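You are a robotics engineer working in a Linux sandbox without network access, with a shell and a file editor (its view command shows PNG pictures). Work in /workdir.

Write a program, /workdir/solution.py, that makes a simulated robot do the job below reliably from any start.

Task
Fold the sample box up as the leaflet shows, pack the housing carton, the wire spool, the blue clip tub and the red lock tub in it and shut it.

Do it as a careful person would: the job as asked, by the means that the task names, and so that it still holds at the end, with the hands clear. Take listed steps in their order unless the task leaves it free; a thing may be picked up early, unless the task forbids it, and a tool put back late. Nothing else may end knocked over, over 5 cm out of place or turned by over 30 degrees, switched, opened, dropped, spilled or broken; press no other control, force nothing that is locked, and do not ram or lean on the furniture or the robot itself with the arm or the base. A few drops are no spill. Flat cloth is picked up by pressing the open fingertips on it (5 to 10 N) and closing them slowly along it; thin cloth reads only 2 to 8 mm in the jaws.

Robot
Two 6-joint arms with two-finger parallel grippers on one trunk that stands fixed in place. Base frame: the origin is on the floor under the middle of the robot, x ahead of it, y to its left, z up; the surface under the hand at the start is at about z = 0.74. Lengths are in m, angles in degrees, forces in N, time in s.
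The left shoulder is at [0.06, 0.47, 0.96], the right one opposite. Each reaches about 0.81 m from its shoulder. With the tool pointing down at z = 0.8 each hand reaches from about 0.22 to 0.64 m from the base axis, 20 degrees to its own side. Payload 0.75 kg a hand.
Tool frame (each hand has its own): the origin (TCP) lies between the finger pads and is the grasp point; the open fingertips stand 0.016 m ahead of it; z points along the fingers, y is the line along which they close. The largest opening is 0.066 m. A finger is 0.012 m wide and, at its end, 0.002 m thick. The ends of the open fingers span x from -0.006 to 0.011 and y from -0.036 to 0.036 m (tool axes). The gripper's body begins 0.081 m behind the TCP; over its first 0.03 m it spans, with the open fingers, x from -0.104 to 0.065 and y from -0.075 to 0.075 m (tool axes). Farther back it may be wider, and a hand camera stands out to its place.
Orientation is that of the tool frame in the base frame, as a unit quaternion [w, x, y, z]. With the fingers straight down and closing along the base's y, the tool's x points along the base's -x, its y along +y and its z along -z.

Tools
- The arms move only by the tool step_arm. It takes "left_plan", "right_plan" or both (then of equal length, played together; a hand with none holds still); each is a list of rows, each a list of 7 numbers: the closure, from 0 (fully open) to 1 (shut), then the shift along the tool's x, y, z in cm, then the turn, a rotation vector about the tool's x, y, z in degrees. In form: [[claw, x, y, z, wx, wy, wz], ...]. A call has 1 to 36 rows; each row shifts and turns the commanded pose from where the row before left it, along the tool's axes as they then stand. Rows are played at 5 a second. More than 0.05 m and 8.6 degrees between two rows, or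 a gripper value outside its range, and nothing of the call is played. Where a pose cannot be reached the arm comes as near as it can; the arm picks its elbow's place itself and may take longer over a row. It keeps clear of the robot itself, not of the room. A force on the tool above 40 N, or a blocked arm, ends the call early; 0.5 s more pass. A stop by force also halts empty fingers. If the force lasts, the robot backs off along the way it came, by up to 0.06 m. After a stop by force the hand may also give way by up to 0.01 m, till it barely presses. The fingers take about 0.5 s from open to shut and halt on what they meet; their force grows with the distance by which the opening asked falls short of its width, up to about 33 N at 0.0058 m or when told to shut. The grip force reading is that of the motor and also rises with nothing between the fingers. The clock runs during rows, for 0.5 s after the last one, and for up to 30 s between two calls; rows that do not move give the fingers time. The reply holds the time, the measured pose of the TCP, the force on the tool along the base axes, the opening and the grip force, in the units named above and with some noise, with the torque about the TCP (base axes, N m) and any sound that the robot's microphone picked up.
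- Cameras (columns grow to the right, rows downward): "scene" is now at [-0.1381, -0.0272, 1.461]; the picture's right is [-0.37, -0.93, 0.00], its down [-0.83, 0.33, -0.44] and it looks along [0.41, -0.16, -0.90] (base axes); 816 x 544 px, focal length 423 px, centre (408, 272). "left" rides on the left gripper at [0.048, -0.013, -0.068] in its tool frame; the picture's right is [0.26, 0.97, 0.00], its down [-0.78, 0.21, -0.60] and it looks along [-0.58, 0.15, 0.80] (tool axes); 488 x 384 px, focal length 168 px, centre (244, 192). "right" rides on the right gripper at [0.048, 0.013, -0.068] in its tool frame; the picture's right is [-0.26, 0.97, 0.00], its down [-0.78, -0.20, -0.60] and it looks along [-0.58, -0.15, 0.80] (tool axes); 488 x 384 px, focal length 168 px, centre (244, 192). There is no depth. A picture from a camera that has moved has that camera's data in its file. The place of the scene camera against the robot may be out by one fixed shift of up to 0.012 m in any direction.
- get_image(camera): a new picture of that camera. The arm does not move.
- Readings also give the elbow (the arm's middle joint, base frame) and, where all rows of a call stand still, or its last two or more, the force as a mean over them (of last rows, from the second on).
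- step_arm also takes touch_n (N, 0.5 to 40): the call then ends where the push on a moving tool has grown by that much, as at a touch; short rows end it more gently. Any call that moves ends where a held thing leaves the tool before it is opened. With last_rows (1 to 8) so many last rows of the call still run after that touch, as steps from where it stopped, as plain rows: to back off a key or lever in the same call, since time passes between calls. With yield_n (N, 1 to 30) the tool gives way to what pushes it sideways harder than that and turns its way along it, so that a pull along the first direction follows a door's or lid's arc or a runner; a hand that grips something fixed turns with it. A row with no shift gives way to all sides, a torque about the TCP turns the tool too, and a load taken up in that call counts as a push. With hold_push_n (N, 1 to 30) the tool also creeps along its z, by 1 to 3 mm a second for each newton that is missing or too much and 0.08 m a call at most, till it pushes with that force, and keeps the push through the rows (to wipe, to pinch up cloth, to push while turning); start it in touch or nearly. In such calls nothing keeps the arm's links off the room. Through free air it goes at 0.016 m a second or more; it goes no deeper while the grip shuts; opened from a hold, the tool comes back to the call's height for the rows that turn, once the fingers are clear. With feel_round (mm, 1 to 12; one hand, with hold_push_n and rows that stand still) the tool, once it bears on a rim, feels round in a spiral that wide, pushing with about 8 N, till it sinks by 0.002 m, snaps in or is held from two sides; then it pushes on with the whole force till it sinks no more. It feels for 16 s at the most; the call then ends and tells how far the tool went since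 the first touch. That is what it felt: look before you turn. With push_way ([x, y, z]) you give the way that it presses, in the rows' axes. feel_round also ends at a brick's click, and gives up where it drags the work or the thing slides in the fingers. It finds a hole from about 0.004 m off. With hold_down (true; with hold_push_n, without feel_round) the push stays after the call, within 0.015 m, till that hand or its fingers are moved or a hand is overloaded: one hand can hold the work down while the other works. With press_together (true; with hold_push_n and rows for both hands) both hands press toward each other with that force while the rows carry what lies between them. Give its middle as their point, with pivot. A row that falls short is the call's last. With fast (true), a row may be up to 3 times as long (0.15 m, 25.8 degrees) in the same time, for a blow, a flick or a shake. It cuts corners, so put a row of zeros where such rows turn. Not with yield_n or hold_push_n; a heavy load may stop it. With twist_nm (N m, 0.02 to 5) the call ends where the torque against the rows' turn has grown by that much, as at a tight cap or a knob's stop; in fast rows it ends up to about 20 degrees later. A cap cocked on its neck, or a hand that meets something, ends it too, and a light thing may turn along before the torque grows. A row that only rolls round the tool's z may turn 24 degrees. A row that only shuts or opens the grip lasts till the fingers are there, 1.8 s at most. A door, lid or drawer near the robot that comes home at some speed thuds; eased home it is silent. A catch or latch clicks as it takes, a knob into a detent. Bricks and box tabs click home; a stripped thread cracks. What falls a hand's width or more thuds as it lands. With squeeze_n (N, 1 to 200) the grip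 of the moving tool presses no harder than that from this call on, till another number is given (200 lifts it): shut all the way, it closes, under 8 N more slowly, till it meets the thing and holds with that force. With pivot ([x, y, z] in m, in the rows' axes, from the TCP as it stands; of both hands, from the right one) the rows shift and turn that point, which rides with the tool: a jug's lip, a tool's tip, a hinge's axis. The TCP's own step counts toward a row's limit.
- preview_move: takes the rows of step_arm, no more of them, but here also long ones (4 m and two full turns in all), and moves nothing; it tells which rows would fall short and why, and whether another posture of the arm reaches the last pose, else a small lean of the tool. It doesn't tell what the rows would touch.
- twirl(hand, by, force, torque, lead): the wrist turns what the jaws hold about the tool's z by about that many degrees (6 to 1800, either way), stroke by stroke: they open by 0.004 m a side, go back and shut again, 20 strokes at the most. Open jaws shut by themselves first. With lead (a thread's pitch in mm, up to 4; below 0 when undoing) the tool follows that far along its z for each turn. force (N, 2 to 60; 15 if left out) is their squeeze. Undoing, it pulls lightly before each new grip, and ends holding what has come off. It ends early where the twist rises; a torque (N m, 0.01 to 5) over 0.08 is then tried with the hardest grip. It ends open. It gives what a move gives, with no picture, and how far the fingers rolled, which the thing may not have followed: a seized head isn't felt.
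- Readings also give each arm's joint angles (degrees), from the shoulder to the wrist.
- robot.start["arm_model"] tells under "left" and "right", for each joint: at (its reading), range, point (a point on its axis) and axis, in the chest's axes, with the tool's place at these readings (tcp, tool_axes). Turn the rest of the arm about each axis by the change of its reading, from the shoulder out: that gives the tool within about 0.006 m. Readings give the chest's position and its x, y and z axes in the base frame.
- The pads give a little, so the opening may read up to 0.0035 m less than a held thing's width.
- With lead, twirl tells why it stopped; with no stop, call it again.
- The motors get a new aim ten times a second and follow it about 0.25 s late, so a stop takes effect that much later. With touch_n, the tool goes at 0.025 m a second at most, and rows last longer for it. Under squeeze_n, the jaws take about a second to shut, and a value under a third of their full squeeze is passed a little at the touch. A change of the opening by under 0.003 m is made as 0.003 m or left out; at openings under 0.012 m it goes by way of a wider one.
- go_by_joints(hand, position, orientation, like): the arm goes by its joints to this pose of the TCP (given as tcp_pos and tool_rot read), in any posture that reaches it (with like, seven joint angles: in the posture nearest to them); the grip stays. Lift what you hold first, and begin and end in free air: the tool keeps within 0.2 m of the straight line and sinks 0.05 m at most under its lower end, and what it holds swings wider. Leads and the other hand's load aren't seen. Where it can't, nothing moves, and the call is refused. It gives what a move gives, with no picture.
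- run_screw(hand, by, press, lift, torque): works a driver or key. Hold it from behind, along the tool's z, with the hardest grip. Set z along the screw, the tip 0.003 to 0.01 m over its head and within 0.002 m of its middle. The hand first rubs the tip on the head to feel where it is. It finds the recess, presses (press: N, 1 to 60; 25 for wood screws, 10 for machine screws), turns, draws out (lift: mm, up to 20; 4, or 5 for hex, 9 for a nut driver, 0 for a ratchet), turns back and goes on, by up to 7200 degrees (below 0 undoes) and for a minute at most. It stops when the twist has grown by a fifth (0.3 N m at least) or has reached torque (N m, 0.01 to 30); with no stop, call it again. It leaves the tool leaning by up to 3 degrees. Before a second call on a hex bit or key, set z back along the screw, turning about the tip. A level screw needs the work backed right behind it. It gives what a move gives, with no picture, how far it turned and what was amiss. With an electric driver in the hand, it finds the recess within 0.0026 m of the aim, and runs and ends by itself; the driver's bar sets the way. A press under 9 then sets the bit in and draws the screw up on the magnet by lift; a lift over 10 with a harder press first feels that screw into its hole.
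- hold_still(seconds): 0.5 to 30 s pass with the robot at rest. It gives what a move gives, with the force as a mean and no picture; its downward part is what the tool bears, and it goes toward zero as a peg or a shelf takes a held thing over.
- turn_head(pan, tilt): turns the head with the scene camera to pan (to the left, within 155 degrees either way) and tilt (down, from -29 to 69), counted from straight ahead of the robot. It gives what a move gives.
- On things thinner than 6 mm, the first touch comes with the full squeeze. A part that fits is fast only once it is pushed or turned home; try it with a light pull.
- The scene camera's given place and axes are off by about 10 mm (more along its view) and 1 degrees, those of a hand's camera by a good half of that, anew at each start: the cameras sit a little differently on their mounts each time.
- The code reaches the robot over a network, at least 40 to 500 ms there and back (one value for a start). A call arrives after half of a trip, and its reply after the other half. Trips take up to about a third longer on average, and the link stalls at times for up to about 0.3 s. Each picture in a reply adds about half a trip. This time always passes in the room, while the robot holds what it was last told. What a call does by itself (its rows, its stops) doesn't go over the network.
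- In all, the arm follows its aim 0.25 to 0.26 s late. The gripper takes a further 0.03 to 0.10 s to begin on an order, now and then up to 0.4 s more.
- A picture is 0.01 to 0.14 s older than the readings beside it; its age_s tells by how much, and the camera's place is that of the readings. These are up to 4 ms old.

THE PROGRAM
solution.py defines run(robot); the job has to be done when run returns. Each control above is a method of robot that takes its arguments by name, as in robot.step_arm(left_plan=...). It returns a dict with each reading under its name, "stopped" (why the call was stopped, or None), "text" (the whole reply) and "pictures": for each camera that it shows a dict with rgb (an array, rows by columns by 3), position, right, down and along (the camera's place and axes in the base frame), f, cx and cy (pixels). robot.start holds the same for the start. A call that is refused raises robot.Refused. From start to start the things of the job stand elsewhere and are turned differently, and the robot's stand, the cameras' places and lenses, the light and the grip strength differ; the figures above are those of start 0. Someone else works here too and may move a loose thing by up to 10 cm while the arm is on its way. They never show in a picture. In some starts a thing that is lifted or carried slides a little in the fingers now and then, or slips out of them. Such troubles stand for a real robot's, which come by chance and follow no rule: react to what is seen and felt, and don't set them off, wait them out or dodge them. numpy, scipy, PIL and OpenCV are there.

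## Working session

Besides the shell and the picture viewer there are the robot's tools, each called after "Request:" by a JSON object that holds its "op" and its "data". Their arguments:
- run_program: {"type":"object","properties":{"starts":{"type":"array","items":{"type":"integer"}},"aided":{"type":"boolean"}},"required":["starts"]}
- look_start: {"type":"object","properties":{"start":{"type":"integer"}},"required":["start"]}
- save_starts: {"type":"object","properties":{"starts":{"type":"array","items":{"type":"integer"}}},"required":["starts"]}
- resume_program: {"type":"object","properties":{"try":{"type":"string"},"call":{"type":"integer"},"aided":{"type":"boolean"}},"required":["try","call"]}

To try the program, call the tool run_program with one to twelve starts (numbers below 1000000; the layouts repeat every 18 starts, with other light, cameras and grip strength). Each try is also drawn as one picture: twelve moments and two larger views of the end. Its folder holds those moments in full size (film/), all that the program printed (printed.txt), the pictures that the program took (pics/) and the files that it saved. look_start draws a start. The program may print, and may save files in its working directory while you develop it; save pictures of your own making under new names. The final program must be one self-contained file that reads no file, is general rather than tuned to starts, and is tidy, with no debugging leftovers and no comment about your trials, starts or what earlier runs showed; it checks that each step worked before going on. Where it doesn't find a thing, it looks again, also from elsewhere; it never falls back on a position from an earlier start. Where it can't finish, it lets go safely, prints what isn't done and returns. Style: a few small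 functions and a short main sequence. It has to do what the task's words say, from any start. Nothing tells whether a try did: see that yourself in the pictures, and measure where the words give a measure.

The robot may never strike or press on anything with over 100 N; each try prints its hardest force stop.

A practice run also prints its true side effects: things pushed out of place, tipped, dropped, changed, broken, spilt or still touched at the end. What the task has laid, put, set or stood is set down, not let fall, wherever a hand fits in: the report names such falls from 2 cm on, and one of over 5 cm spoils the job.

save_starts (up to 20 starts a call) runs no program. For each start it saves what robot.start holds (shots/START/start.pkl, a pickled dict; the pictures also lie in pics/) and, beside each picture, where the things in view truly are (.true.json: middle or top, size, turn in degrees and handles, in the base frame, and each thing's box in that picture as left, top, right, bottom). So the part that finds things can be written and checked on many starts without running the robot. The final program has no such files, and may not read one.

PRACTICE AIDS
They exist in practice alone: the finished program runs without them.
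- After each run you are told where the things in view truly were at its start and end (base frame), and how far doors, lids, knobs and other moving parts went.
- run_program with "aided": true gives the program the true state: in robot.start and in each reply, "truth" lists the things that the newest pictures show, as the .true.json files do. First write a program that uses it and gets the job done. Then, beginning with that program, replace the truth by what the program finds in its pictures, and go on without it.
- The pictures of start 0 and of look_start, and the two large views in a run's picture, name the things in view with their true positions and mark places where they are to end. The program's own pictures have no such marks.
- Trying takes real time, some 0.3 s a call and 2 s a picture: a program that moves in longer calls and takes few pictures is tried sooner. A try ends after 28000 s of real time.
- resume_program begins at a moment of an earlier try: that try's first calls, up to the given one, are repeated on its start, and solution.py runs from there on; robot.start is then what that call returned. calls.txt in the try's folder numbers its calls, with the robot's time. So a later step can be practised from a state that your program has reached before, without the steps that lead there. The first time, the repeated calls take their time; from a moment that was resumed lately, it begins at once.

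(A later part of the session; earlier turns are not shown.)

```bash
cd /workdir; cat src/c_box.py src/d_see.py src/d2_find.py
```

```text
# ---------------------------------------------------------------- the box

def both_sides(half):
    return half + [(x, -y) for x, y in reversed(half)]


def mirrored(outline):
    return [(x, -y) for x, y in reversed(outline)]


def ear(length):
    return [(0, 2.9), (length, 2.9), (length, 35.2), (length - 20.4, 45.3), (0, 45.3)]


WING = [(0, 4.4), (16.2, 12.6), (28.7, 28.4), (39.3, 49.1), (39.3, 131.4), (0, 146.7)]
# Each panel: parent, hinge place and heading in the parent, outline. A panel's x runs away
# from its hinge and its z is the normal of its inner face. The base's y points to the front wall.
PANELS = {
    "base": (None, (0, 0), 0, both_sides([(-86.5, -81.5), (86.5, -81.5)])),
    "far side": ("base", (86.5, 0), 0, both_sides([(0, -78), (47.2, -78)])),
    "near side": ("base", (-86.5, 0), 180, both_sides([(0, -78), (47.2, -78)])),
    "far front ear": ("far side", (0, 78), 90, mirrored(ear(60))),
    "far back ear": ("far side", (0, -78), -90, ear(55.2)),
    "near front ear": ("near side", (0, -78), -90, ear(60)),
    "near back ear": ("near side", (0, 78), 90, mirrored(ear(55.2))),
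    "front": ("base", (0, 81.5), 90, both_sides([(0, -87.9), (47, -87.9)])),
    "top": ("front", (47, 0), 0, both_sides([(0, -87.9), (6.8, -87.9)])),
    "inner": ("top", (6.8, 0), 0, both_sides([(0, -82.8), (44.8, -82.8)])),
    "back": ("base", (0, -81.5), -90, both_sides([(0, -86.6), (47.1, -86.6)])),
    "lid": ("back", (47.1, 0), 0, both_sides([(0, -82), (152.9, -82)])),
    "flap": ("lid", (152.9, 0), 0, both_sides([(0, -77.8), (39.2, -65.8)])),
    "far wing": ("lid", (0, 82), 90, mirrored(WING)),
    "near wing": ("lid", (0, -82), -90, WING),
}
HINGES = list(PANELS)[1:]
SLOT = [(29.6, 72.6), (29.6, 76.4), (65.3, 76.4), (65.3, 72.6)]
CUTS = {
    "base": [SLOT, [(-x, y) for x, y in reversed(SLOT)]],
    "inner": [both_sides([(0, -82.8), (44.8, -82.8), (44.8, -64.3), (47.8, -64.3),
                          (47.8, -30.7), (44.8, -30.7)])],
}
Edges = namedtuple("Edges", "points outward along motion free")


def lying(x, y, yaw):
    return shift(x, y, TABLE + CARD / 2) @ turn(Z, yaw)


def levelled(pose):
    return lying(*pose[:2, 3], rotvec(pose)[2])


class Box:
    """Where the blank lies and how far each crease is folded."""

    def __init__(self, pose, angles=None):
        self.pose, self.angles = pose, dict.fromkeys(HINGES, 0.0) | (angles or {})

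    def bent(self, **angles):
        return Box(self.pose, self.angles | angles)

    def frame(self, name, angle=None):
        parent, place, heading, _ = PANELS[name]
        if parent is None:
            return self.pose
        angle = self.angles[name] if angle is None else angle
        return self.frame(parent) @ shift(*place) @ turn(Z, heading) @ turn(Y, -angle)

    def frames(self):
        return np.array([self.frame(name) for name in PANELS])

    def nudged(self, change, pivot):
        angles = {name: self.angles[name] + step for name, step in zip(HINGES, change[6:])}
        return Box(nudge(change, pivot) @ self.pose, angles)

    def covers(self, eye, points):
        """For each panel and point: whether the panel lies between the eye and the point."""
        covered = []
        for frame, (*_, outline) in zip(self.frames(), PANELS.values()):
            start, ends = apply(inv(frame), eye), apply(inv(frame), points)
            share = (start[2] - np.sign(start[2]) * CARD / 2) / (start[2] - ends[:, 2] + 1e-9)
            hits = start + share[:, None] * (ends - start)
            ahead = (1 - share) * np.linalg.norm(ends - start, axis=1)
            covered.append((share > 0) & (ahead > 1) & inside(outline, hits))
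        return np.array(covered)

    def standing(self):
        """Points on the raised edges and creases."""
        points, _, owner, _ = BORDERS
        frames = self.frames()[owner]
        points = np.einsum("nij,nj->ni", frames[:, :3, :3], points) + frames[:, :3, 3]
        return points[points[:, 2] > TABLE + 15]

    def edges(self, eye):
        """The cut edges that can be seen from the eye, and the creases that form the outline."""
        points, outward, owner, crease = BORDERS
        frames = self.frames()
        rot, origin = frames[owner, :3, :3], frames[owner, :3, 3]
        points = np.einsum("nij,nj->ni", rot, points) + origin
        outward = np.einsum("nij,nj->ni", rot, outward)
        normal, ray = rot[:, :, 2], unit(points - eye)
        along, facing = np.cross(normal, outward), (ray * normal).sum(1, keepdims=True)
        aside = unit(np.cross(ray, along)) * np.sign(-facing)
        points = points + CARD / 2 * np.where(crease, aside, -np.sign(facing) * normal)
        free = ~self.covers(eye, eye + 9 * (points + CARD * aside - eye)).any(0)
        seen = ~self.covers(eye, points).any(0) & np.where(crease[:, 0], free, np.abs(facing[:, 0]) > 0.1)
        motion = np.cross(points[:, None] - frames[1:, :3, 3], frames[1:, :3, 1])
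        motion *= np.radians(1) * CARRIED[owner][:, :, None]
        return Edges(*(v[seen] for v in (points, aside, along, motion, free)))


def inside(outline, points):
    corners = np.array(outline, float)
    sides, rays = np.roll(corners, -1, 0) - corners, points[:, None, :2] - corners
    return (sides[:, 0] * rays[..., 1] > sides[:, 1] * rays[..., 0]).all(1)


def lineage(name):
    return [name] + lineage(PANELS[name][0]) if name else []


def dots(line, spacing):
    """Points along a line of corners, and the line's direction at each."""
    line = np.array(line, float)
    points, along = [], []
    for a, b in zip(line, line[1:]):
        count = max(1, int(np.linalg.norm(b - a) / spacing))
        points += list(np.linspace(a, b, count + 2)[1:-1])
        along += [unit(b - a)] * count
    return np.array(points), np.array(along)


def borders():
    """Points round the panels: place, outward direction, panel number, and whether on a crease."""
    flat, found = Box(np.eye(4)).frames(), []
    outlines = [outline for *_, outline in PANELS.values()]
    for number, name in enumerate(PANELS):
        for line in CUTS.get(name, [outlines[number]]):
            points, along = dots([(x, y, 0) for x, y in line + line[:1]], 4)
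            outward = np.cross(along, Z)
            beyond = apply(flat[number], points + outward / 2)
            joined = np.any([inside(outline, apply(inv(frame), beyond)) for frame, outline
                             in zip(flat, outlines)], 0) & (name != "base")
            keep = ~joined | (points[:, 0] == 0)
            found.append([v[keep] for v in (points, outward, np.full(len(keep), number),
                                            joined[:, None])])
    return [np.concatenate(part) for part in zip(*found)]


BORDERS = borders()
CARRIED = np.array([[hinge in lineage(name) for hinge in HINGES] for name in PANELS])


# ---------------------------------------------------------------- seeing

Fit = namedtuple("Fit", "model cover support")
Shot = namedtuple("Shot", "arm joints seen pivot weight stay")


def sample(image, pixels):
    return cv2.remap(image, *np.moveaxis(pixels, -1, 0).astype("f4"), cv2.INTER_LINEAR,
                     borderMode=cv2.BORDER_REPLICATE)


class Picture:
    """A picture, its camera's pose, and maps of where it shows card and robot."""

    def __init__(self, data, pose, gains=1.0):
        self.pose, self.focal = pose, data["f"]
        self.centre = np.array([data["cx"], data["cy"]]) - 0.5
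        self.rgb = cv2.GaussianBlur((data["rgb"] * gains).astype("f4"), (0, 0), 0.6)
        smooth = cv2.GaussianBlur(self.rgb, (0, 0), 1)
        red, green, blue = smooth.transpose(2, 0, 1)
        total = smooth.sum(2) + 15
        warm, ruddy = (red - blue) / total, (red - green) / total
        card = (warm > 0.09) & (warm < 0.32) & (ruddy > 0.03) & (ruddy < 0.15) & (total > 110)
        black = ((smooth.max(2) < 62) & (red - blue < 20)).astype("u1")
        patch = np.ones((7, 7), "u1")
        self.robot = cv2.dilate(cv2.morphologyEx(black, cv2.MORPH_OPEN, patch), patch).astype("f4")
        self.card = card.astype("f4")
        self.tan = np.maximum(self.rgb[..., 0] - self.rgb[..., 2], 0) + 0.15 * self.rgb[..., 1]

    def project(self, points):
        local = apply(inv(self.pose), points)
        return self.focal * local[..., :2] / np.maximum(local[..., 2:], 1e-3) + self.centre

    def shows(self, pixels):
        return ((pixels > 2) & (pixels < 2 * self.centre - 2)).all(-1)

    def card_edge(self, lines):
        """How sharply card ends at each place along lines of pixels."""
        tan = sample(self.tan, lines)
        drop = tan[:, 4:-8] - tan[:, 8:-4]
        good = (sample(self.card, lines[:, :-12]) > 0.5) & (drop > 0.15 * (tan[:, 4:-8] + 10))
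        return drop, good & (sample(self.robot, lines[:, 6:-6]) < 0.1)

    def finger_edge(self, lines):
        light = sample(self.rgb.max(2), lines)
        rise = light[:, 8:-4] - light[:, 4:-8]
        return rise, (light[:, :-12].clip(62) == 62) & (rise > 15)

    def match(self, edges, detector, reach):
        """For the edge points in view: the way across each, and how far off the edge is seen."""
        pixels = self.project(edges.points)
        view = self.shows(pixels)
        if detector == self.card_edge and view.any():
            view[view] = sample(self.robot, pixels[view, None])[:, 0] < 0.1
        edges, pixels = Edges(*(v[view] for v in edges)), pixels[view]
        if not view.any():
            return edges, pixels, np.zeros(0)
        along = self.project(edges.points + 0.1 * edges.along) - pixels
        across = unit(np.c_[along[:, 1], -along[:, 0]])
        out = self.project(edges.points + 0.1 * edges.outward) - pixels
        across *= np.sign((across * out).sum(1))[:, None]
        steps = np.arange(-reach - 3, reach + 3.1, 0.5)
        lines = pixels[:, None] + steps[:, None] * across[:, None]
        strength, good = detector(lines)
        steps = steps[6:-6]
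        score = strength * (good & self.shows(lines[:, 6:-6])) * np.exp(-0.75 * (steps / reach) ** 2)
        rows, peak = np.arange(len(pixels)), score.argmax(1)
        best = peak.clip(1, len(steps) - 2)
        a, b, c = (strength[rows, best + k] for k in (-1, 0, 1))
        offset = steps[best] + 0.5 * np.clip(0.5 * (a - c) / np.minimum(a - 2 * b + c, -1e-6), -1, 1)
        offset += 0.4 * (detector == self.card_edge)
        return edges, across, np.where((peak == best) & (score[rows, peak] > 0), offset, np.nan)

    def fit(self, model, spread, pivot, detector, reaches=(16, 10, 6, 4, 3, 2)):
        """Shift, turn and bend a model, within its spread, till its edges lie on those seen."""
        eye, prior = self.pose[:3, 3], np.diag(np.maximum(spread, 1e-3) ** -2.0)
        total = np.zeros(len(spread))
        for reach in reaches:
            edges, across, offset = self.match(model.edges(eye), detector, reach)
            found, offset = np.isfinite(offset), np.nan_to_num(offset)
            local = apply(inv(self.pose), edges.points)
            slope = np.c_[across, -(across * local[:, :2]).sum(1) / local[:, 2]]
            slope = (slope * self.focal / local[:, 2:]) @ self.pose[:3, :3].T
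            jac = np.c_[slope, np.radians(np.cross(edges.points - pivot, slope)),
                        np.einsum("nki,ni->nk", edges.motion, slope)]
            change = np.zeros(len(spread))
            for scale in np.maximum(0.5, 0.5 * reach * 0.8 ** np.arange(8)):
                error = offset - jac @ change
                weight = found / (1 + (error / scale) ** 2) ** 2 / max(scale, 1.5) ** 2
                information = jac.T @ (jac * weight[:, None]) + prior
                change = np.linalg.solve(information, jac.T @ (weight * offset) - prior @ total)
            model, total = model.nudged(change, pivot), total + change
        near = (found & (np.abs(offset - jac @ change) < 1))[edges.free]
        return Fit(model, np.linalg.inv(information), near.sum() / (len(near) + 8))

    def top_view(self, image, points):
        """An image's values at a grid of points, and whether each point is in the picture."""
        pixels = self.project(points)
        return sample(image, pixels), self.shows(pixels)


def grid(middle, half, cell):
    """Points on a level patch; rows run along x, columns along y."""
    rows, columns = (np.broadcast_to(half, 2) // cell).astype(int)
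    x, y = cell * np.mgrid[-rows:rows + 1, -columns:columns + 1]
    return np.dstack([x, y, 0 * x]) + np.asarray(middle, float)


def matches(image, stamp):
    return cv2.filter2D(image.astype("f4"), -1, stamp.astype("f4"), borderType=cv2.BORDER_CONSTANT)


def colour_gains(data):
    """Gains that make the table a middle grey in this camera."""
    picture = Picture(data, camera_pose(data))
    colours, view = picture.top_view(picture.rgb, grid((390, -75, TABLE), (110, 525), 5))
    colours = colours[view]
    light = np.percentile(colours.sum(1), 80)
    colours = colours[colours.sum(1) > 0.35 * light]
    colours = colours[np.argsort(colours[:, 0] / (colours[:, 2] + 1))]
    grey = colours[len(colours) // 16:len(colours) // 4].mean(0)
    return grey.mean() / grey * 370 / light


class Fingers:
    """The outline of the open fingertips, as the hand's camera sees it."""

    OUTLINE = [(15.8, 41, -14), (8.6, 32.9, 15.8), (-1.8, 33.1, 16), (-7.5, 33.1, -14)]

    def __init__(self, pose):
        self.pose = pose

    def nudged(self, change, pivot):
        return Fingers(nudge(change, pivot) @ self.pose)

    def edges(self, eye):
        points, along = (np.r_[v, v * (1, -1, 1)] for v in dots(self.OUTLINE, 2))
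        middle = np.c_[np.full(len(points), 4), 35 * np.sign(points[:, 1]), np.zeros(len(points))]
        rot = self.pose[:3, :3]
        return Edges(apply(self.pose, points), unit(points - middle) @ rot.T, along @ rot.T,
                     np.zeros((len(points), 0, 3)), np.ones(len(points), bool))


def explain(arms, shots, stays):
    """Find the joint offsets and camera mounts that explain the shots of the lying box.

    stays: the box's rough pose for each time that it lay still; returns the true ones.
    """
    spread = np.r_[[2, 2, 2, 3, 3, 6, 6, 6, 6, 0.7, 0.7, 0.7] * 2, [15, 15, 3] * len(stays)]

    def unpack(x):
        offsets = {arm: np.radians(x[12 * i:12 * i + 6]) for i, arm in enumerate(arms)}
        mounts = {arm: arm.given_mount @ nudge(x[12 * i + 6:12 * i + 12])
                  for i, arm in enumerate(arms)}
        boxes = [stay @ shift(dx, dy) @ turn(Z, yaw)
                 for stay, (dx, dy, yaw) in zip(stays, x[24:].reshape(-1, 3))]
        return offsets, mounts, boxes

    def errors(x):
        offsets, mounts, boxes = unpack(x)
        parts = [x / spread]
        for shot in shots:
            eye = mounts[shot.arm]
            if shot.stay is not None:
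                tool = shot.arm.forward(shot.joints + offsets[shot.arm])[0]
                eye = inv(boxes[shot.stay]) @ tool @ eye
            parts.append(shot.weight @ twist_of(inv(shot.seen) @ eye, shot.pivot))
        return np.concatenate(parts)

    offsets, mounts, boxes = unpack(least_squares(errors, 0 * spread, loss="soft_l1", f_scale=3).x)
    for arm in arms:
        arm.offset, arm.mount = offsets[arm], mounts[arm]
        arm.aim = arm.forward(arm.wanted + arm.offset)[0]
    return boxes


def shot_of(arm, picture, fit, pivot, slack, stay):
    """What a fit tells about the camera's pose against the model, in the camera's axes."""
    rot = np.kron(np.eye(2), picture.pose[:3, :3])
    cover = rot.T @ fit.cover[:6, :6] @ rot + np.diag(np.repeat(slack, 3) ** 2)
    return Shot(arm, arm.joints, inv(fit.model.pose) @ picture.pose, apply(inv(picture.pose), pivot),
                np.linalg.inv(np.linalg.cholesky(cover)), stay)


# ---------------------------------------------------------------- finding things

BENCH = shift(450, 0, TABLE)
CELL = 5
PLAN = grid(BENCH[:3, 3], (300, 550), CELL)
HEIGHT = 22.0
# Each part: half its length and width, the radius of its corners, its rim's and its core's colour.
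PARTS = {
    "housing carton": ((27, 19), 0, "pale", "pale"),
    "wire spool": ((22, 22), 22, "dark", "yellow"),
    "blue clip tub": ((22, 22), 22, "blue", "pale"),
    "red lock tub": ((22, 22), 22, "red", "pale"),
}


def shadow(box, points, eye):
    """Which points of a grid the box hides from an eye."""
    return box.covers(eye, points.reshape(-1, 3) - Z).any(0).reshape(points.shape[:2])


def find_box(picture, box, radius, turned, cell=6):
    """The box's rough pose within a distance and an angle of where it is thought to be."""
    middle = np.r_[box.pose[:2, 3], TABLE]
    points, patch = grid(middle, radius + 380, cell), grid(middle, 380, cell)
    shown, view = picture.top_view((2 * picture.card - 1) * (1 - picture.robot), points)
    allowed, best = np.linalg.norm(points - middle, axis=2) < radius, (0, None)
    for yaw in sweep(-turned, turned, 4):
        stamp = shadow(Box(box.pose @ turn(Z, yaw), box.angles), patch, picture.pose[:3, 3])
        score = allowed * matches(shown * view, stamp / stamp.sum())
        if score.max() > best[0]:
            place = points.reshape(-1, 3)[score.argmax()]
            best = score.max(), lying(*place[:2], rotvec(box.pose)[2] + yaw)
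    return Box(best[1], box.angles) if best[0] > 0.1 else box


def colours(rgb, view, cell):
    """Where a top view has each of the parts' colours."""
    red, green, blue = rgb.transpose(2, 0, 1)
    total, white = rgb.sum(2) + 15, rgb.min(2).clip(0, 255).astype("u1")
    usual = np.median(white[view & (rgb.max(2) > 62)])
    ground = cv2.medianBlur(np.where(view & (rgb.max(2) > 62), white, usual).astype("u1"),
                            int(110 / cell) | 1)
    unlettered = cv2.morphologyEx(white, cv2.MORPH_CLOSE, np.ones((int(8 / cell) | 1,) * 2))
    return {"pale": unlettered > 1.2 * ground, "dark": rgb.max(2) < 0.65 * ground,
            "yellow": np.minimum(red, green) - blue > 0.2 * total,
            "blue": blue - red > 0.15 * total, "red": red - np.maximum(green, blue) > 0.17 * total}


def outside(name, yaw, points):
    """How far points lie outside the outline of a part at the origin."""
    half, corner = PARTS[name][:2]
    beyond = np.abs(apply(turn(Z, -yaw), points)[..., :2]) - half + corner
    return np.linalg.norm(beyond.clip(0), axis=-1) + beyond.max(-1).clip(max=0) - corner


def match_part(picture, name, near, half, cell, yaws):
    """The best place for a part's rim, core and surroundings in a top view, and its score."""
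    rim_colour, core_colour = PARTS[name][2:]
    top = near[:3, 3] + HEIGHT * Z
    points, patch = grid(top, np.add(half, 50), cell), grid((0, 0, 0), 60, cell)
    rgb, view = picture.top_view(picture.rgb, points)
    if not (view & (rgb.max(2) > 62)).any():
        return 0.0, near
    has, ray, best = colours(rgb, view, cell), picture.pose[:3, 3] - top, (0.0, near)
    core = outside(name, 0, patch) < -12
    cored = np.minimum(2 * matches(has[core_colour] & view, core / core.sum()), 1)
    for yaw in yaws:
        swept = [outside(name, yaw, patch - t * ray / ray[2]) for t in np.linspace(0, HEIGHT, 5)]
        rim, band = np.abs(swept[0] + 3) < 3, np.abs(np.min(swept, 0) - 4) < 4
        score = cored * matches(has[rim_colour] & view, rim / rim.sum() - band / band.sum())
        if score.max() > best[0]:
            place = points.reshape(-1, 3)[score.argmax()] - HEIGHT * Z
            best = score.max(), shift(*place) @ turn(Z, yaw)
    return best


def find_part(picture, name, near, half):
    """A part's pose, if it is seen on the level of a given pose and within `half` of it."""
    score, pose = 0.0, near
    for span, cell, step in [(half, 3, 15), (16, 1.5, 3)]:
        yaws = [0] if PARTS[name][1] else range(0, 180, step)
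        score, pose = match_part(picture, name, pose, span, cell, yaws)
    return pose if score > (0.45 if PARTS[name][1] else 0.65) else None


def clearance(taken):
    """How far each place on PLAN lies from the nearest one taken."""
    return CELL * cv2.distanceTransform((~taken).astype("u1"), cv2.DIST_L2, 5)


def bare_table(picture, things):
    """Where on PLAN the table is seen bare: the plain grey patch that lies round these things."""
    rgb, view = picture.top_view(picture.rgb, PLAN)
    light = np.log(rgb.sum(2) + 15)
    grey = (np.ptp(rgb, axis=2) < 0.16 * rgb.max(2)) & (light > np.log(150))
    even = cv2.morphologyEx(light, cv2.MORPH_GRADIENT, np.ones((3, 3))) < 0.16
    plain = cv2.morphologyEx((view & grey & even).astype("u1"), cv2.MORPH_OPEN, np.ones((3, 3)))
    labels = cv2.connectedComponents(plain)[1]
    return labels == np.bincount(labels[things], labels[things] > 0).argmax()
```

```bash
cd /workdir; cat src/e_look.py src/f_pack.py
```

```text
# ---------------------------------------------------------------- looking about

# Views for calibration: target on the blank, lean away from and across the arm, roll, distance.
VIEWS = [(0, 30, 15, 0, 0, 170), (-60, 60, 25, 20, 100, 120), (50, 70, 5, -25, -110, 120),
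         (-50, -90, 0, -20, 40, 110), (40, 110, 35, 0, -50, 100), (30, -70, 10, 15, 150, 110)]


def pointing(way, camera):
    """Tool axes with the fingers along one direction and the camera towards another."""
    side = unit(np.cross(way, camera))
    return pose_of(np.c_[np.cross(side, way), side, way], 0)


def viewpoint(arm, target, away, across, roll, span):
    """A pose from which the hand's camera sees the target, as far as the arm reaches."""
    out = unit((target - arm.shoulder) * (1, 1, 0))
    way = unit(out * sin(away) + np.cross(Z, out) * sin(across) - Z * cos(away))
    place = target - way * span
    beyond = distance(place - 150 * way, arm.shoulder) - 520
    if beyond > 0:
        place = place - beyond * out + Z * min(beyond / 3, 60)
        way = unit(way + 0.6 * min(beyond / 150, 1) * out)
    return shift(*place) @ pointing(way, -out) @ turn(Z, roll)


def best_fit(picture, boxes, spread, pivot, reach):
    return max((picture.fit(box, spread, pivot, picture.card_edge, (reach, 16, 10, 6, 4, 3, 2))
                for box in boxes), key=lambda fit: fit.support)


class Looker(Body):
    """Knows where the box and the parts are."""

    def __init__(self, robot, start):
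        super().__init__(robot, start)
        self.gains = {name: colour_gains(data) for name, data in start["pictures"].items()}
        self.shots, self.stays, self.fingers, self.brightest = [], [], {}, {}
        self.box, self.parts, self.packed = Box(lying(400, -150, 0)), {}, set()
        self.scene_error = np.eye(4)

    def picture(self, arm):
        data = self.robot.get_image(camera=arm.name)["pictures"][arm.name]
        arm.joints = arm.refine(arm.joints, camera_pose(data) @ inv(arm.given_mount))
        return Picture(data, arm.pose @ arm.mount, self.gains[arm.name])

    def overview(self):
        self.park()
        data = self.robot.get_image(camera="scene")["pictures"]["scene"]
        return Picture(data, inv(self.scene_error) @ camera_pose(data), self.gains["scene"])

    def lookouts(self):
        """Pictures of the whole bench, from one place after the other."""
        yield self.overview()
        for arm in self.arms:
            self.jump(arm, viewpoint(arm, np.r_[380, arm.shoulder[1] / 4, TABLE], 0, 0, 0, 260))
            picture = self.picture(arm)
            self.park(arm)
            yield picture

    def spread(self, slid, tilt, unsure=()):
        return np.r_[slid, slid, 3 * tilt, tilt, tilt, slid / 3,
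                     [8 if name in unsure else 2 if self.box.angles[name] > 3 else 0.2
                      for name in HINGES]]

    def search(self, picture, radius=160, turned=32, tilt=0.4):
        """The box as a picture of the whole bench shows it."""
        rough = find_box(picture, Box(levelled(self.box.pose), self.box.angles), radius, turned)
        fit = best_fit(picture, [rough], self.spread(10, tilt), picture.pose[:3, 3], 16)
        self.note_fit(None, picture, fit)
        return fit

    def take_stock(self):
        """Find the box and the loose parts; a part that is hidden stays where it was last seen."""
        found = False
        for picture in self.lookouts():
            if not found:
                fit = self.search(picture)
                found = fit.support > 0.45
                self.box = Box(levelled(fit.model.pose), self.box.angles) if found else self.box
            for name in PARTS.keys() - self.packed:
                area = (self.parts[name], 130) if name in self.parts else (BENCH, (240, 480))
                pose = find_part(picture, name, *area)
                if pose is not None:
                    self.parts[name] = pose
            if found and len(self.parts) == len(PARTS):
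                return picture
        raise Trouble(f"not to be seen: {', '.join(PARTS.keys() - self.parts) or 'the box'}")

    def calibrate(self, views):
        """Look at the lying box from several postures and learn the arms' and cameras' errors."""
        before = self.search(self.overview(), *((160, 32) if self.stays else (350, 180)), 1.2)
        need(before.support > 0.45, "the box is not to be seen")
        self.box = Box(levelled(before.model.pose), self.box.angles)
        self.stays.append(self.box.pose)
        earlier = list(self.shots)
        for arm in self.right, self.left:
            for x, y, *view in views:
                with suppress(Trouble):
                    self.jump(arm, viewpoint(arm, apply(self.box.pose, (x, y, 0)), *view))
                    self.shoot(arm)
            self.park(arm)
        picture = self.overview()
        after = best_fit(picture, [before.model], self.spread(2, 0.2), picture.pose[:3, 3], 16)
        if after.support < 0.45 or strides(inv(before.model.pose) @ after.model.pose, 3, 1) > 1:
            self.shots = earlier
            self.adjust()
            raise Trouble("the box moved while it was looked at")
        for arm in self.arms:
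            need(sum(shot.arm is arm for shot in self.shots) > 2, f"the {arm.name} camera saw too little")
            self.find_fingers(arm)
        self.adjust()
        self.scene_error = self.scene_error @ after.model.pose @ inv(self.box.pose)

    def shoot(self, arm):
        """Add a picture of the box to the calibration."""
        picture, pivot = self.picture(arm), arm.pose[:3, 3]
        brightest = self.brightest.setdefault(arm, picture)
        brightest.rgb = np.maximum(brightest.rgb, picture.rgb)
        known = sum(shot.arm is arm for shot in self.shots) > 2
        boxes = [self.box] if known else [self.box, find_box(picture, self.box, 70, 12)]
        spread = np.r_[np.repeat([4, 1.5] if known else [12, 4], 3), self.spread(0, 0)[6:]]
        fit = best_fit(picture, boxes, spread, pivot, 24)
        self.note_fit(arm, picture, fit)
        if fit.support > 0.4:
            self.shots.append(shot_of(arm, picture, fit, pivot, (0.5, 0.17), len(self.stays) - 1))
            self.adjust()

    def find_fingers(self, arm):
        """Place the hand's camera against its open fingers, which stay dark in all its pictures."""
        if arm not in self.fingers:
            picture = self.brightest[arm]
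            picture.pose = arm.mount
            fit = picture.fit(Fingers(np.eye(4)), np.repeat([4, 0.7], 3), 0 * Z, picture.finger_edge)
            self.note_fit(arm, picture, fit)
            self.fingers[arm] = shot_of(arm, picture, fit, 0 * Z, (0.2, 0.1), None)

    def adjust(self):
        self.stays = explain(self.arms, self.shots + list(self.fingers.values()), self.stays)
        self.box = Box(self.stays[-1], self.box.angles)

    def note_fit(self, *a):
        pass

    def glance(self, arm, slid=6, **guesses):
        """Update the box if the hand's picture shows it well; guesses: likely angles of creases."""
        picture, box = self.picture(arm), Box(levelled(self.box.pose), self.box.angles)
        boxes = [box.bent(**dict(zip(guesses, angles))) for angles in product(*guesses.values())]
        fit = best_fit(picture, boxes, self.spread(slid, 0.4, guesses), arm.pose[:3, 3], 4 * slid)
        self.note_fit(arm, picture, fit)
        if fit.support > 0.35:
            self.box = fit.model
        return fit.support > 0.35

    def see(self, arm, slid=6, **guesses):
        need(self.glance(arm, slid, **guesses), "the box is not where it should be")

    def inspect(self, arm, y, **guesses):
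        """See the box from well above its near side."""
        self.jump(arm, self.box.pose @ shift(-70, y, 200) @ turn(Z, 90) @ tip())
        self.see(arm, **guesses)


# ---------------------------------------------------------------- moving the parts

# Places in the tray, in the order in which they are filled.
SLOTS = [(33, -34), (-33, -34), (33, 29), (-33, 29)]
LEANS = (0, 12, 22, 30, 37)
ABOVE = 1e5 * Z


def facing(place, arm):
    """A pose at this place whose -y points to the arm's shoulder."""
    dx, dy, _ = arm.shoulder - place
    return shift(*place) @ turn(Z, np.degrees(np.arctan2(dx, -dy)))


def holding(lean, tilt):
    """The hand round a part at the origin, closing along x and leaning to -y and to x."""
    return shift(z=7 + 0.4 * abs(tilt)) @ turn(X, lean) @ turn(Y, tilt) @ tip(-1)


class Packer(Looker):
    """Clears the parts out of the box's way and packs them."""

    def places(self, but=None):
        return [pose[:3, 3] for name, pose in self.parts.items() if name != but]

    def stretch(self, name):
        return distance(self.parts[name][:3, 3], self.left.shoulder)

    def carriage(self, start, goal):
        """A part's way from one pose to another, as low as the things on the table allow."""
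        edges, way = self.box.standing(), []
        for pose in [blend(start, goal, t) for t in np.linspace(0, 1, 9)]:
            near = edges[distance(edges, pose[:3, 3]) < 80]
            way.append(shift(z=near[:, 2].max(initial=TABLE + HEIGHT) + 12 - pose[2, 3]) @ pose)
        return [start, *way, goal]

    def choose_grip(self, arm, name, goal, leans=LEANS):
        """How to turn the hand on a part, and hold it, so that it can be taken to the goal."""
        part, edges = self.parts[name], self.box.standing()
        straight = facing(part[:3, 3], arm)
        poses = ([straight @ turn(Z, yaw) for yaw in range(-120, 121, 20)] if PARTS[name][1]
                 else [part @ turn(Z, yaw) for yaw in (90, -90)])

        def cost(pose):
            room = min(min(distance(edges, finger).min(initial=99) - 8,
                           distance(self.places(name), finger).min() - 28)
                       for finger in apply(pose, [36 * X, -36 * X]))
            return abs(rotvec(inv(straight) @ pose)[2]) + 20 * max(0, 10 - room)

        poses = sorted(poses, key=cost)[:3]
        for tilts, lean, pose in product([[0], [10, -10]], leans, poses):
            for hold in [holding(lean, tilt) for tilt in tilts]:
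                way = [shift(z=70) @ pose, *self.carriage(pose, goal)]
                if arm.margin([step @ hold for step in way]) > 7:
                    return pose, hold
        return None

    def spot(self, arm, name, level):
        """Update a part's place from the hand's picture; returns by how much it changed."""
        before = self.parts.pop(name)
        pose = find_part(self.picture(arm), name, shift(*before[:2, 3], level), 110)
        self.note_part(name, pose)
        need(pose is not None, f"the {name} is not where it should be")
        self.parts[name] = pose
        return distance(pose[:3, 3], before[:3, 3])

    def note_part(self, *a):
        pass

    def pick(self, arm, name, goal, leans):
        """Look at a part from above and grip it; returns its pose and the hand's hold on it."""
        for _ in range(3):
            grip = self.choose_grip(arm, name, goal, leans)
            need(grip, f"the {name} is out of reach")
            pose, hold = grip
            self.jump(arm, shift(z=85) @ pose @ hold)
            self.move(arm, Step(shift(z=65) @ pose @ hold, OPEN))
            if self.spot(arm, name, pose[2, 3]) < 25:
                break
        seen = self.parts[name]
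        error = 0 if PARTS[name][1] else (rotvec(inv(pose) @ seen)[2] % 180) - 90
        pose = pose_of((pose @ turn(Z, error))[:3, :3], seen[:3, 3])
        self.move(arm, Step(shift(z=35) @ pose @ hold), Step(pose @ hold, pace=10), Step(rows=2))
        need(arm.pose[2, 3] < arm.aim[2, 3] + 7, f"a finger came down on the {name}")
        self.move(arm, Step(gap=0, rows=4), Step(rows=2))
        need(-8 < arm.opening - 2 * PARTS[name][0][1] < 4, f"the hand missed the {name}")
        return pose, hold

    def move_part(self, arm, name, goal, leans=LEANS):
        pose, hold = self.pick(arm, name, goal, leans)
        way = [step @ hold for step in self.carriage(pose, goal)]
        arm.way_back = way[-2::-1]
        self.move(arm, Step(way[1], pace=12), *map(Step, way[2:-1]),
                  Step(shift(z=25) @ way[-1], pace=12), Step(rows=2))
        need(arm.opening > 25 and arm.pose[2, 3] < arm.aim[2, 3] + 8, f"the {name} did not get there")
        self.move(arm, Step(shift(z=-1) @ way[-1], pace=8), Step(rows=2))
        arm.way_back, self.parts[name] = [], goal @ turn(Z, 90)
        self.move(arm, Step(gap=arm.opening + 13, rows=3), Step(rows=1),
                  Step(shift(z=30) @ way[-1], pace=12), Step(shift(z=80) @ way[-1]), Step(gap=OPEN))

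    def room(self, stations):
        """Where on PLAN a part would be in the way of the box or the hands at these stations."""
        taken = np.zeros(PLAN.shape[:2], bool)
        for start, end in zip([self.box] + stations, stations):
            for t in np.linspace(0, 1, 6):
                taken |= shadow(Box(blend(start.pose, end.pose, t), start.angles), PLAN, ABOVE)
        x, y, _ = np.moveaxis(apply(inv(stations[-1].pose), PLAN), -1, 0)
        return (clearance(taken) < 40) | (np.abs(x + 20) < 90) & (y > 0) & (y < 275)

    def next_move(self, name, room):
        """A hand and a bare place for a part: out of the room if it can get there, else half way."""
        open_table = clearance(~self.table)
        apart = np.min([distance(PLAN, place) for place in self.places(name)], 0)
        way = distance(PLAN, self.parts[name][:3, 3])
        free = ((open_table > 40) & (apart > 66) & (way > 10) & (PLAN[..., 0] > 285)
                & (clearance(shadow(self.box, PLAN, ABOVE)) > 40))
        cramped = 0.1 * way + 0.7 * (70 - open_table).clip(0) + 2 * (76 - apart).clip(0)
        stretched = (np.abs(distance(PLAN, self.left.shoulder) - 430) - 100).clip(0)
        for cost, allowed in [(cramped + stretched, (clearance(room) > 10) & (stretched < 180)),
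                              (cramped + distance(PLAN, (360, 0)), way > 50)]:
            for arm in self.arms:
                places = free & allowed & (distance(PLAN, arm.shoulder) < 710)
                if places.any():
                    goal = facing(PLAN[places][cost[places].argmin()], arm)
                    if self.choose_grip(arm, name, goal):
                        return arm, goal
        raise Trouble(f"there is no room for the {name}")

    def in_the_way(self, name, room):
        """Whether a loose part is in the room, or beyond the left hand's reach."""
        return name not in self.packed and not self.in_tray(name) and (
            room.flat[distance(PLAN, self.parts[name][:3, 3]).argmin()]
            or not self.choose_grip(self.left, name, self.doorstep()))

    def clear_way(self, stations):
        room = self.room(stations)
        for _ in range(3 * len(PARTS)):
            names = [name for name in PARTS if self.in_the_way(name, room)]
            if not names:
                return self.park()
            name = min(names, key=self.stretch)
            arm, goal = self.next_move(name, room)
            self.park(self.left if arm is self.right else self.right)
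            self.move_part(arm, name, goal)
        raise Trouble("the parts could not be cleared away")

    def doorstep(self):
        """A place just in front of the tray."""
        return facing(apply(self.stations[-1].pose, (0, 150, -CARD / 2)), self.left)

    def in_tray(self, name, slack=30):
        x, y, _ = apply(inv(self.box.pose), self.parts[name][:3, 3])
        return self.box.angles["front"] > 80 and abs(x) < 50 + slack and abs(y + 5) < 44 + slack

    def free_slot(self, name, slot):
        """This place in the tray, or the nearest that the other parts leave free."""
        slots = grid((0, -4, CARD / 2), (44, 38), 2).reshape(-1, 3)
        cost, slots = distance(slots, slot), apply(self.box.pose, slots)
        for place in self.places(name):
            cost += 5 * (60 - distance(slots, place)).clip(0)
        return pose_of(levelled(self.box.pose)[:3, :3], slots[cost.argmin()]) @ turn(Z, 180)

    def pack(self):
        """Put each part in the tray, clear of the walls, and see that it lies there."""
        left, upright = self.left, LEANS[:3]
        self.inspect(left, 20)
        for name in sorted(PARTS, key=self.stretch, reverse=True):
            if not self.in_tray(name, 0):
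                slot = self.free_slot(name, SLOTS[sum(self.in_tray(other, 0) for other in PARTS)])
                if not self.choose_grip(left, name, slot, upright):
                    self.move_part(left, name, self.doorstep())
                self.move_part(left, name, slot, upright)
                self.spot(left, name, TABLE + CARD)
                need(self.in_tray(name, 0), f"the {name} is not in the box")
        self.packed = set(PARTS)
```

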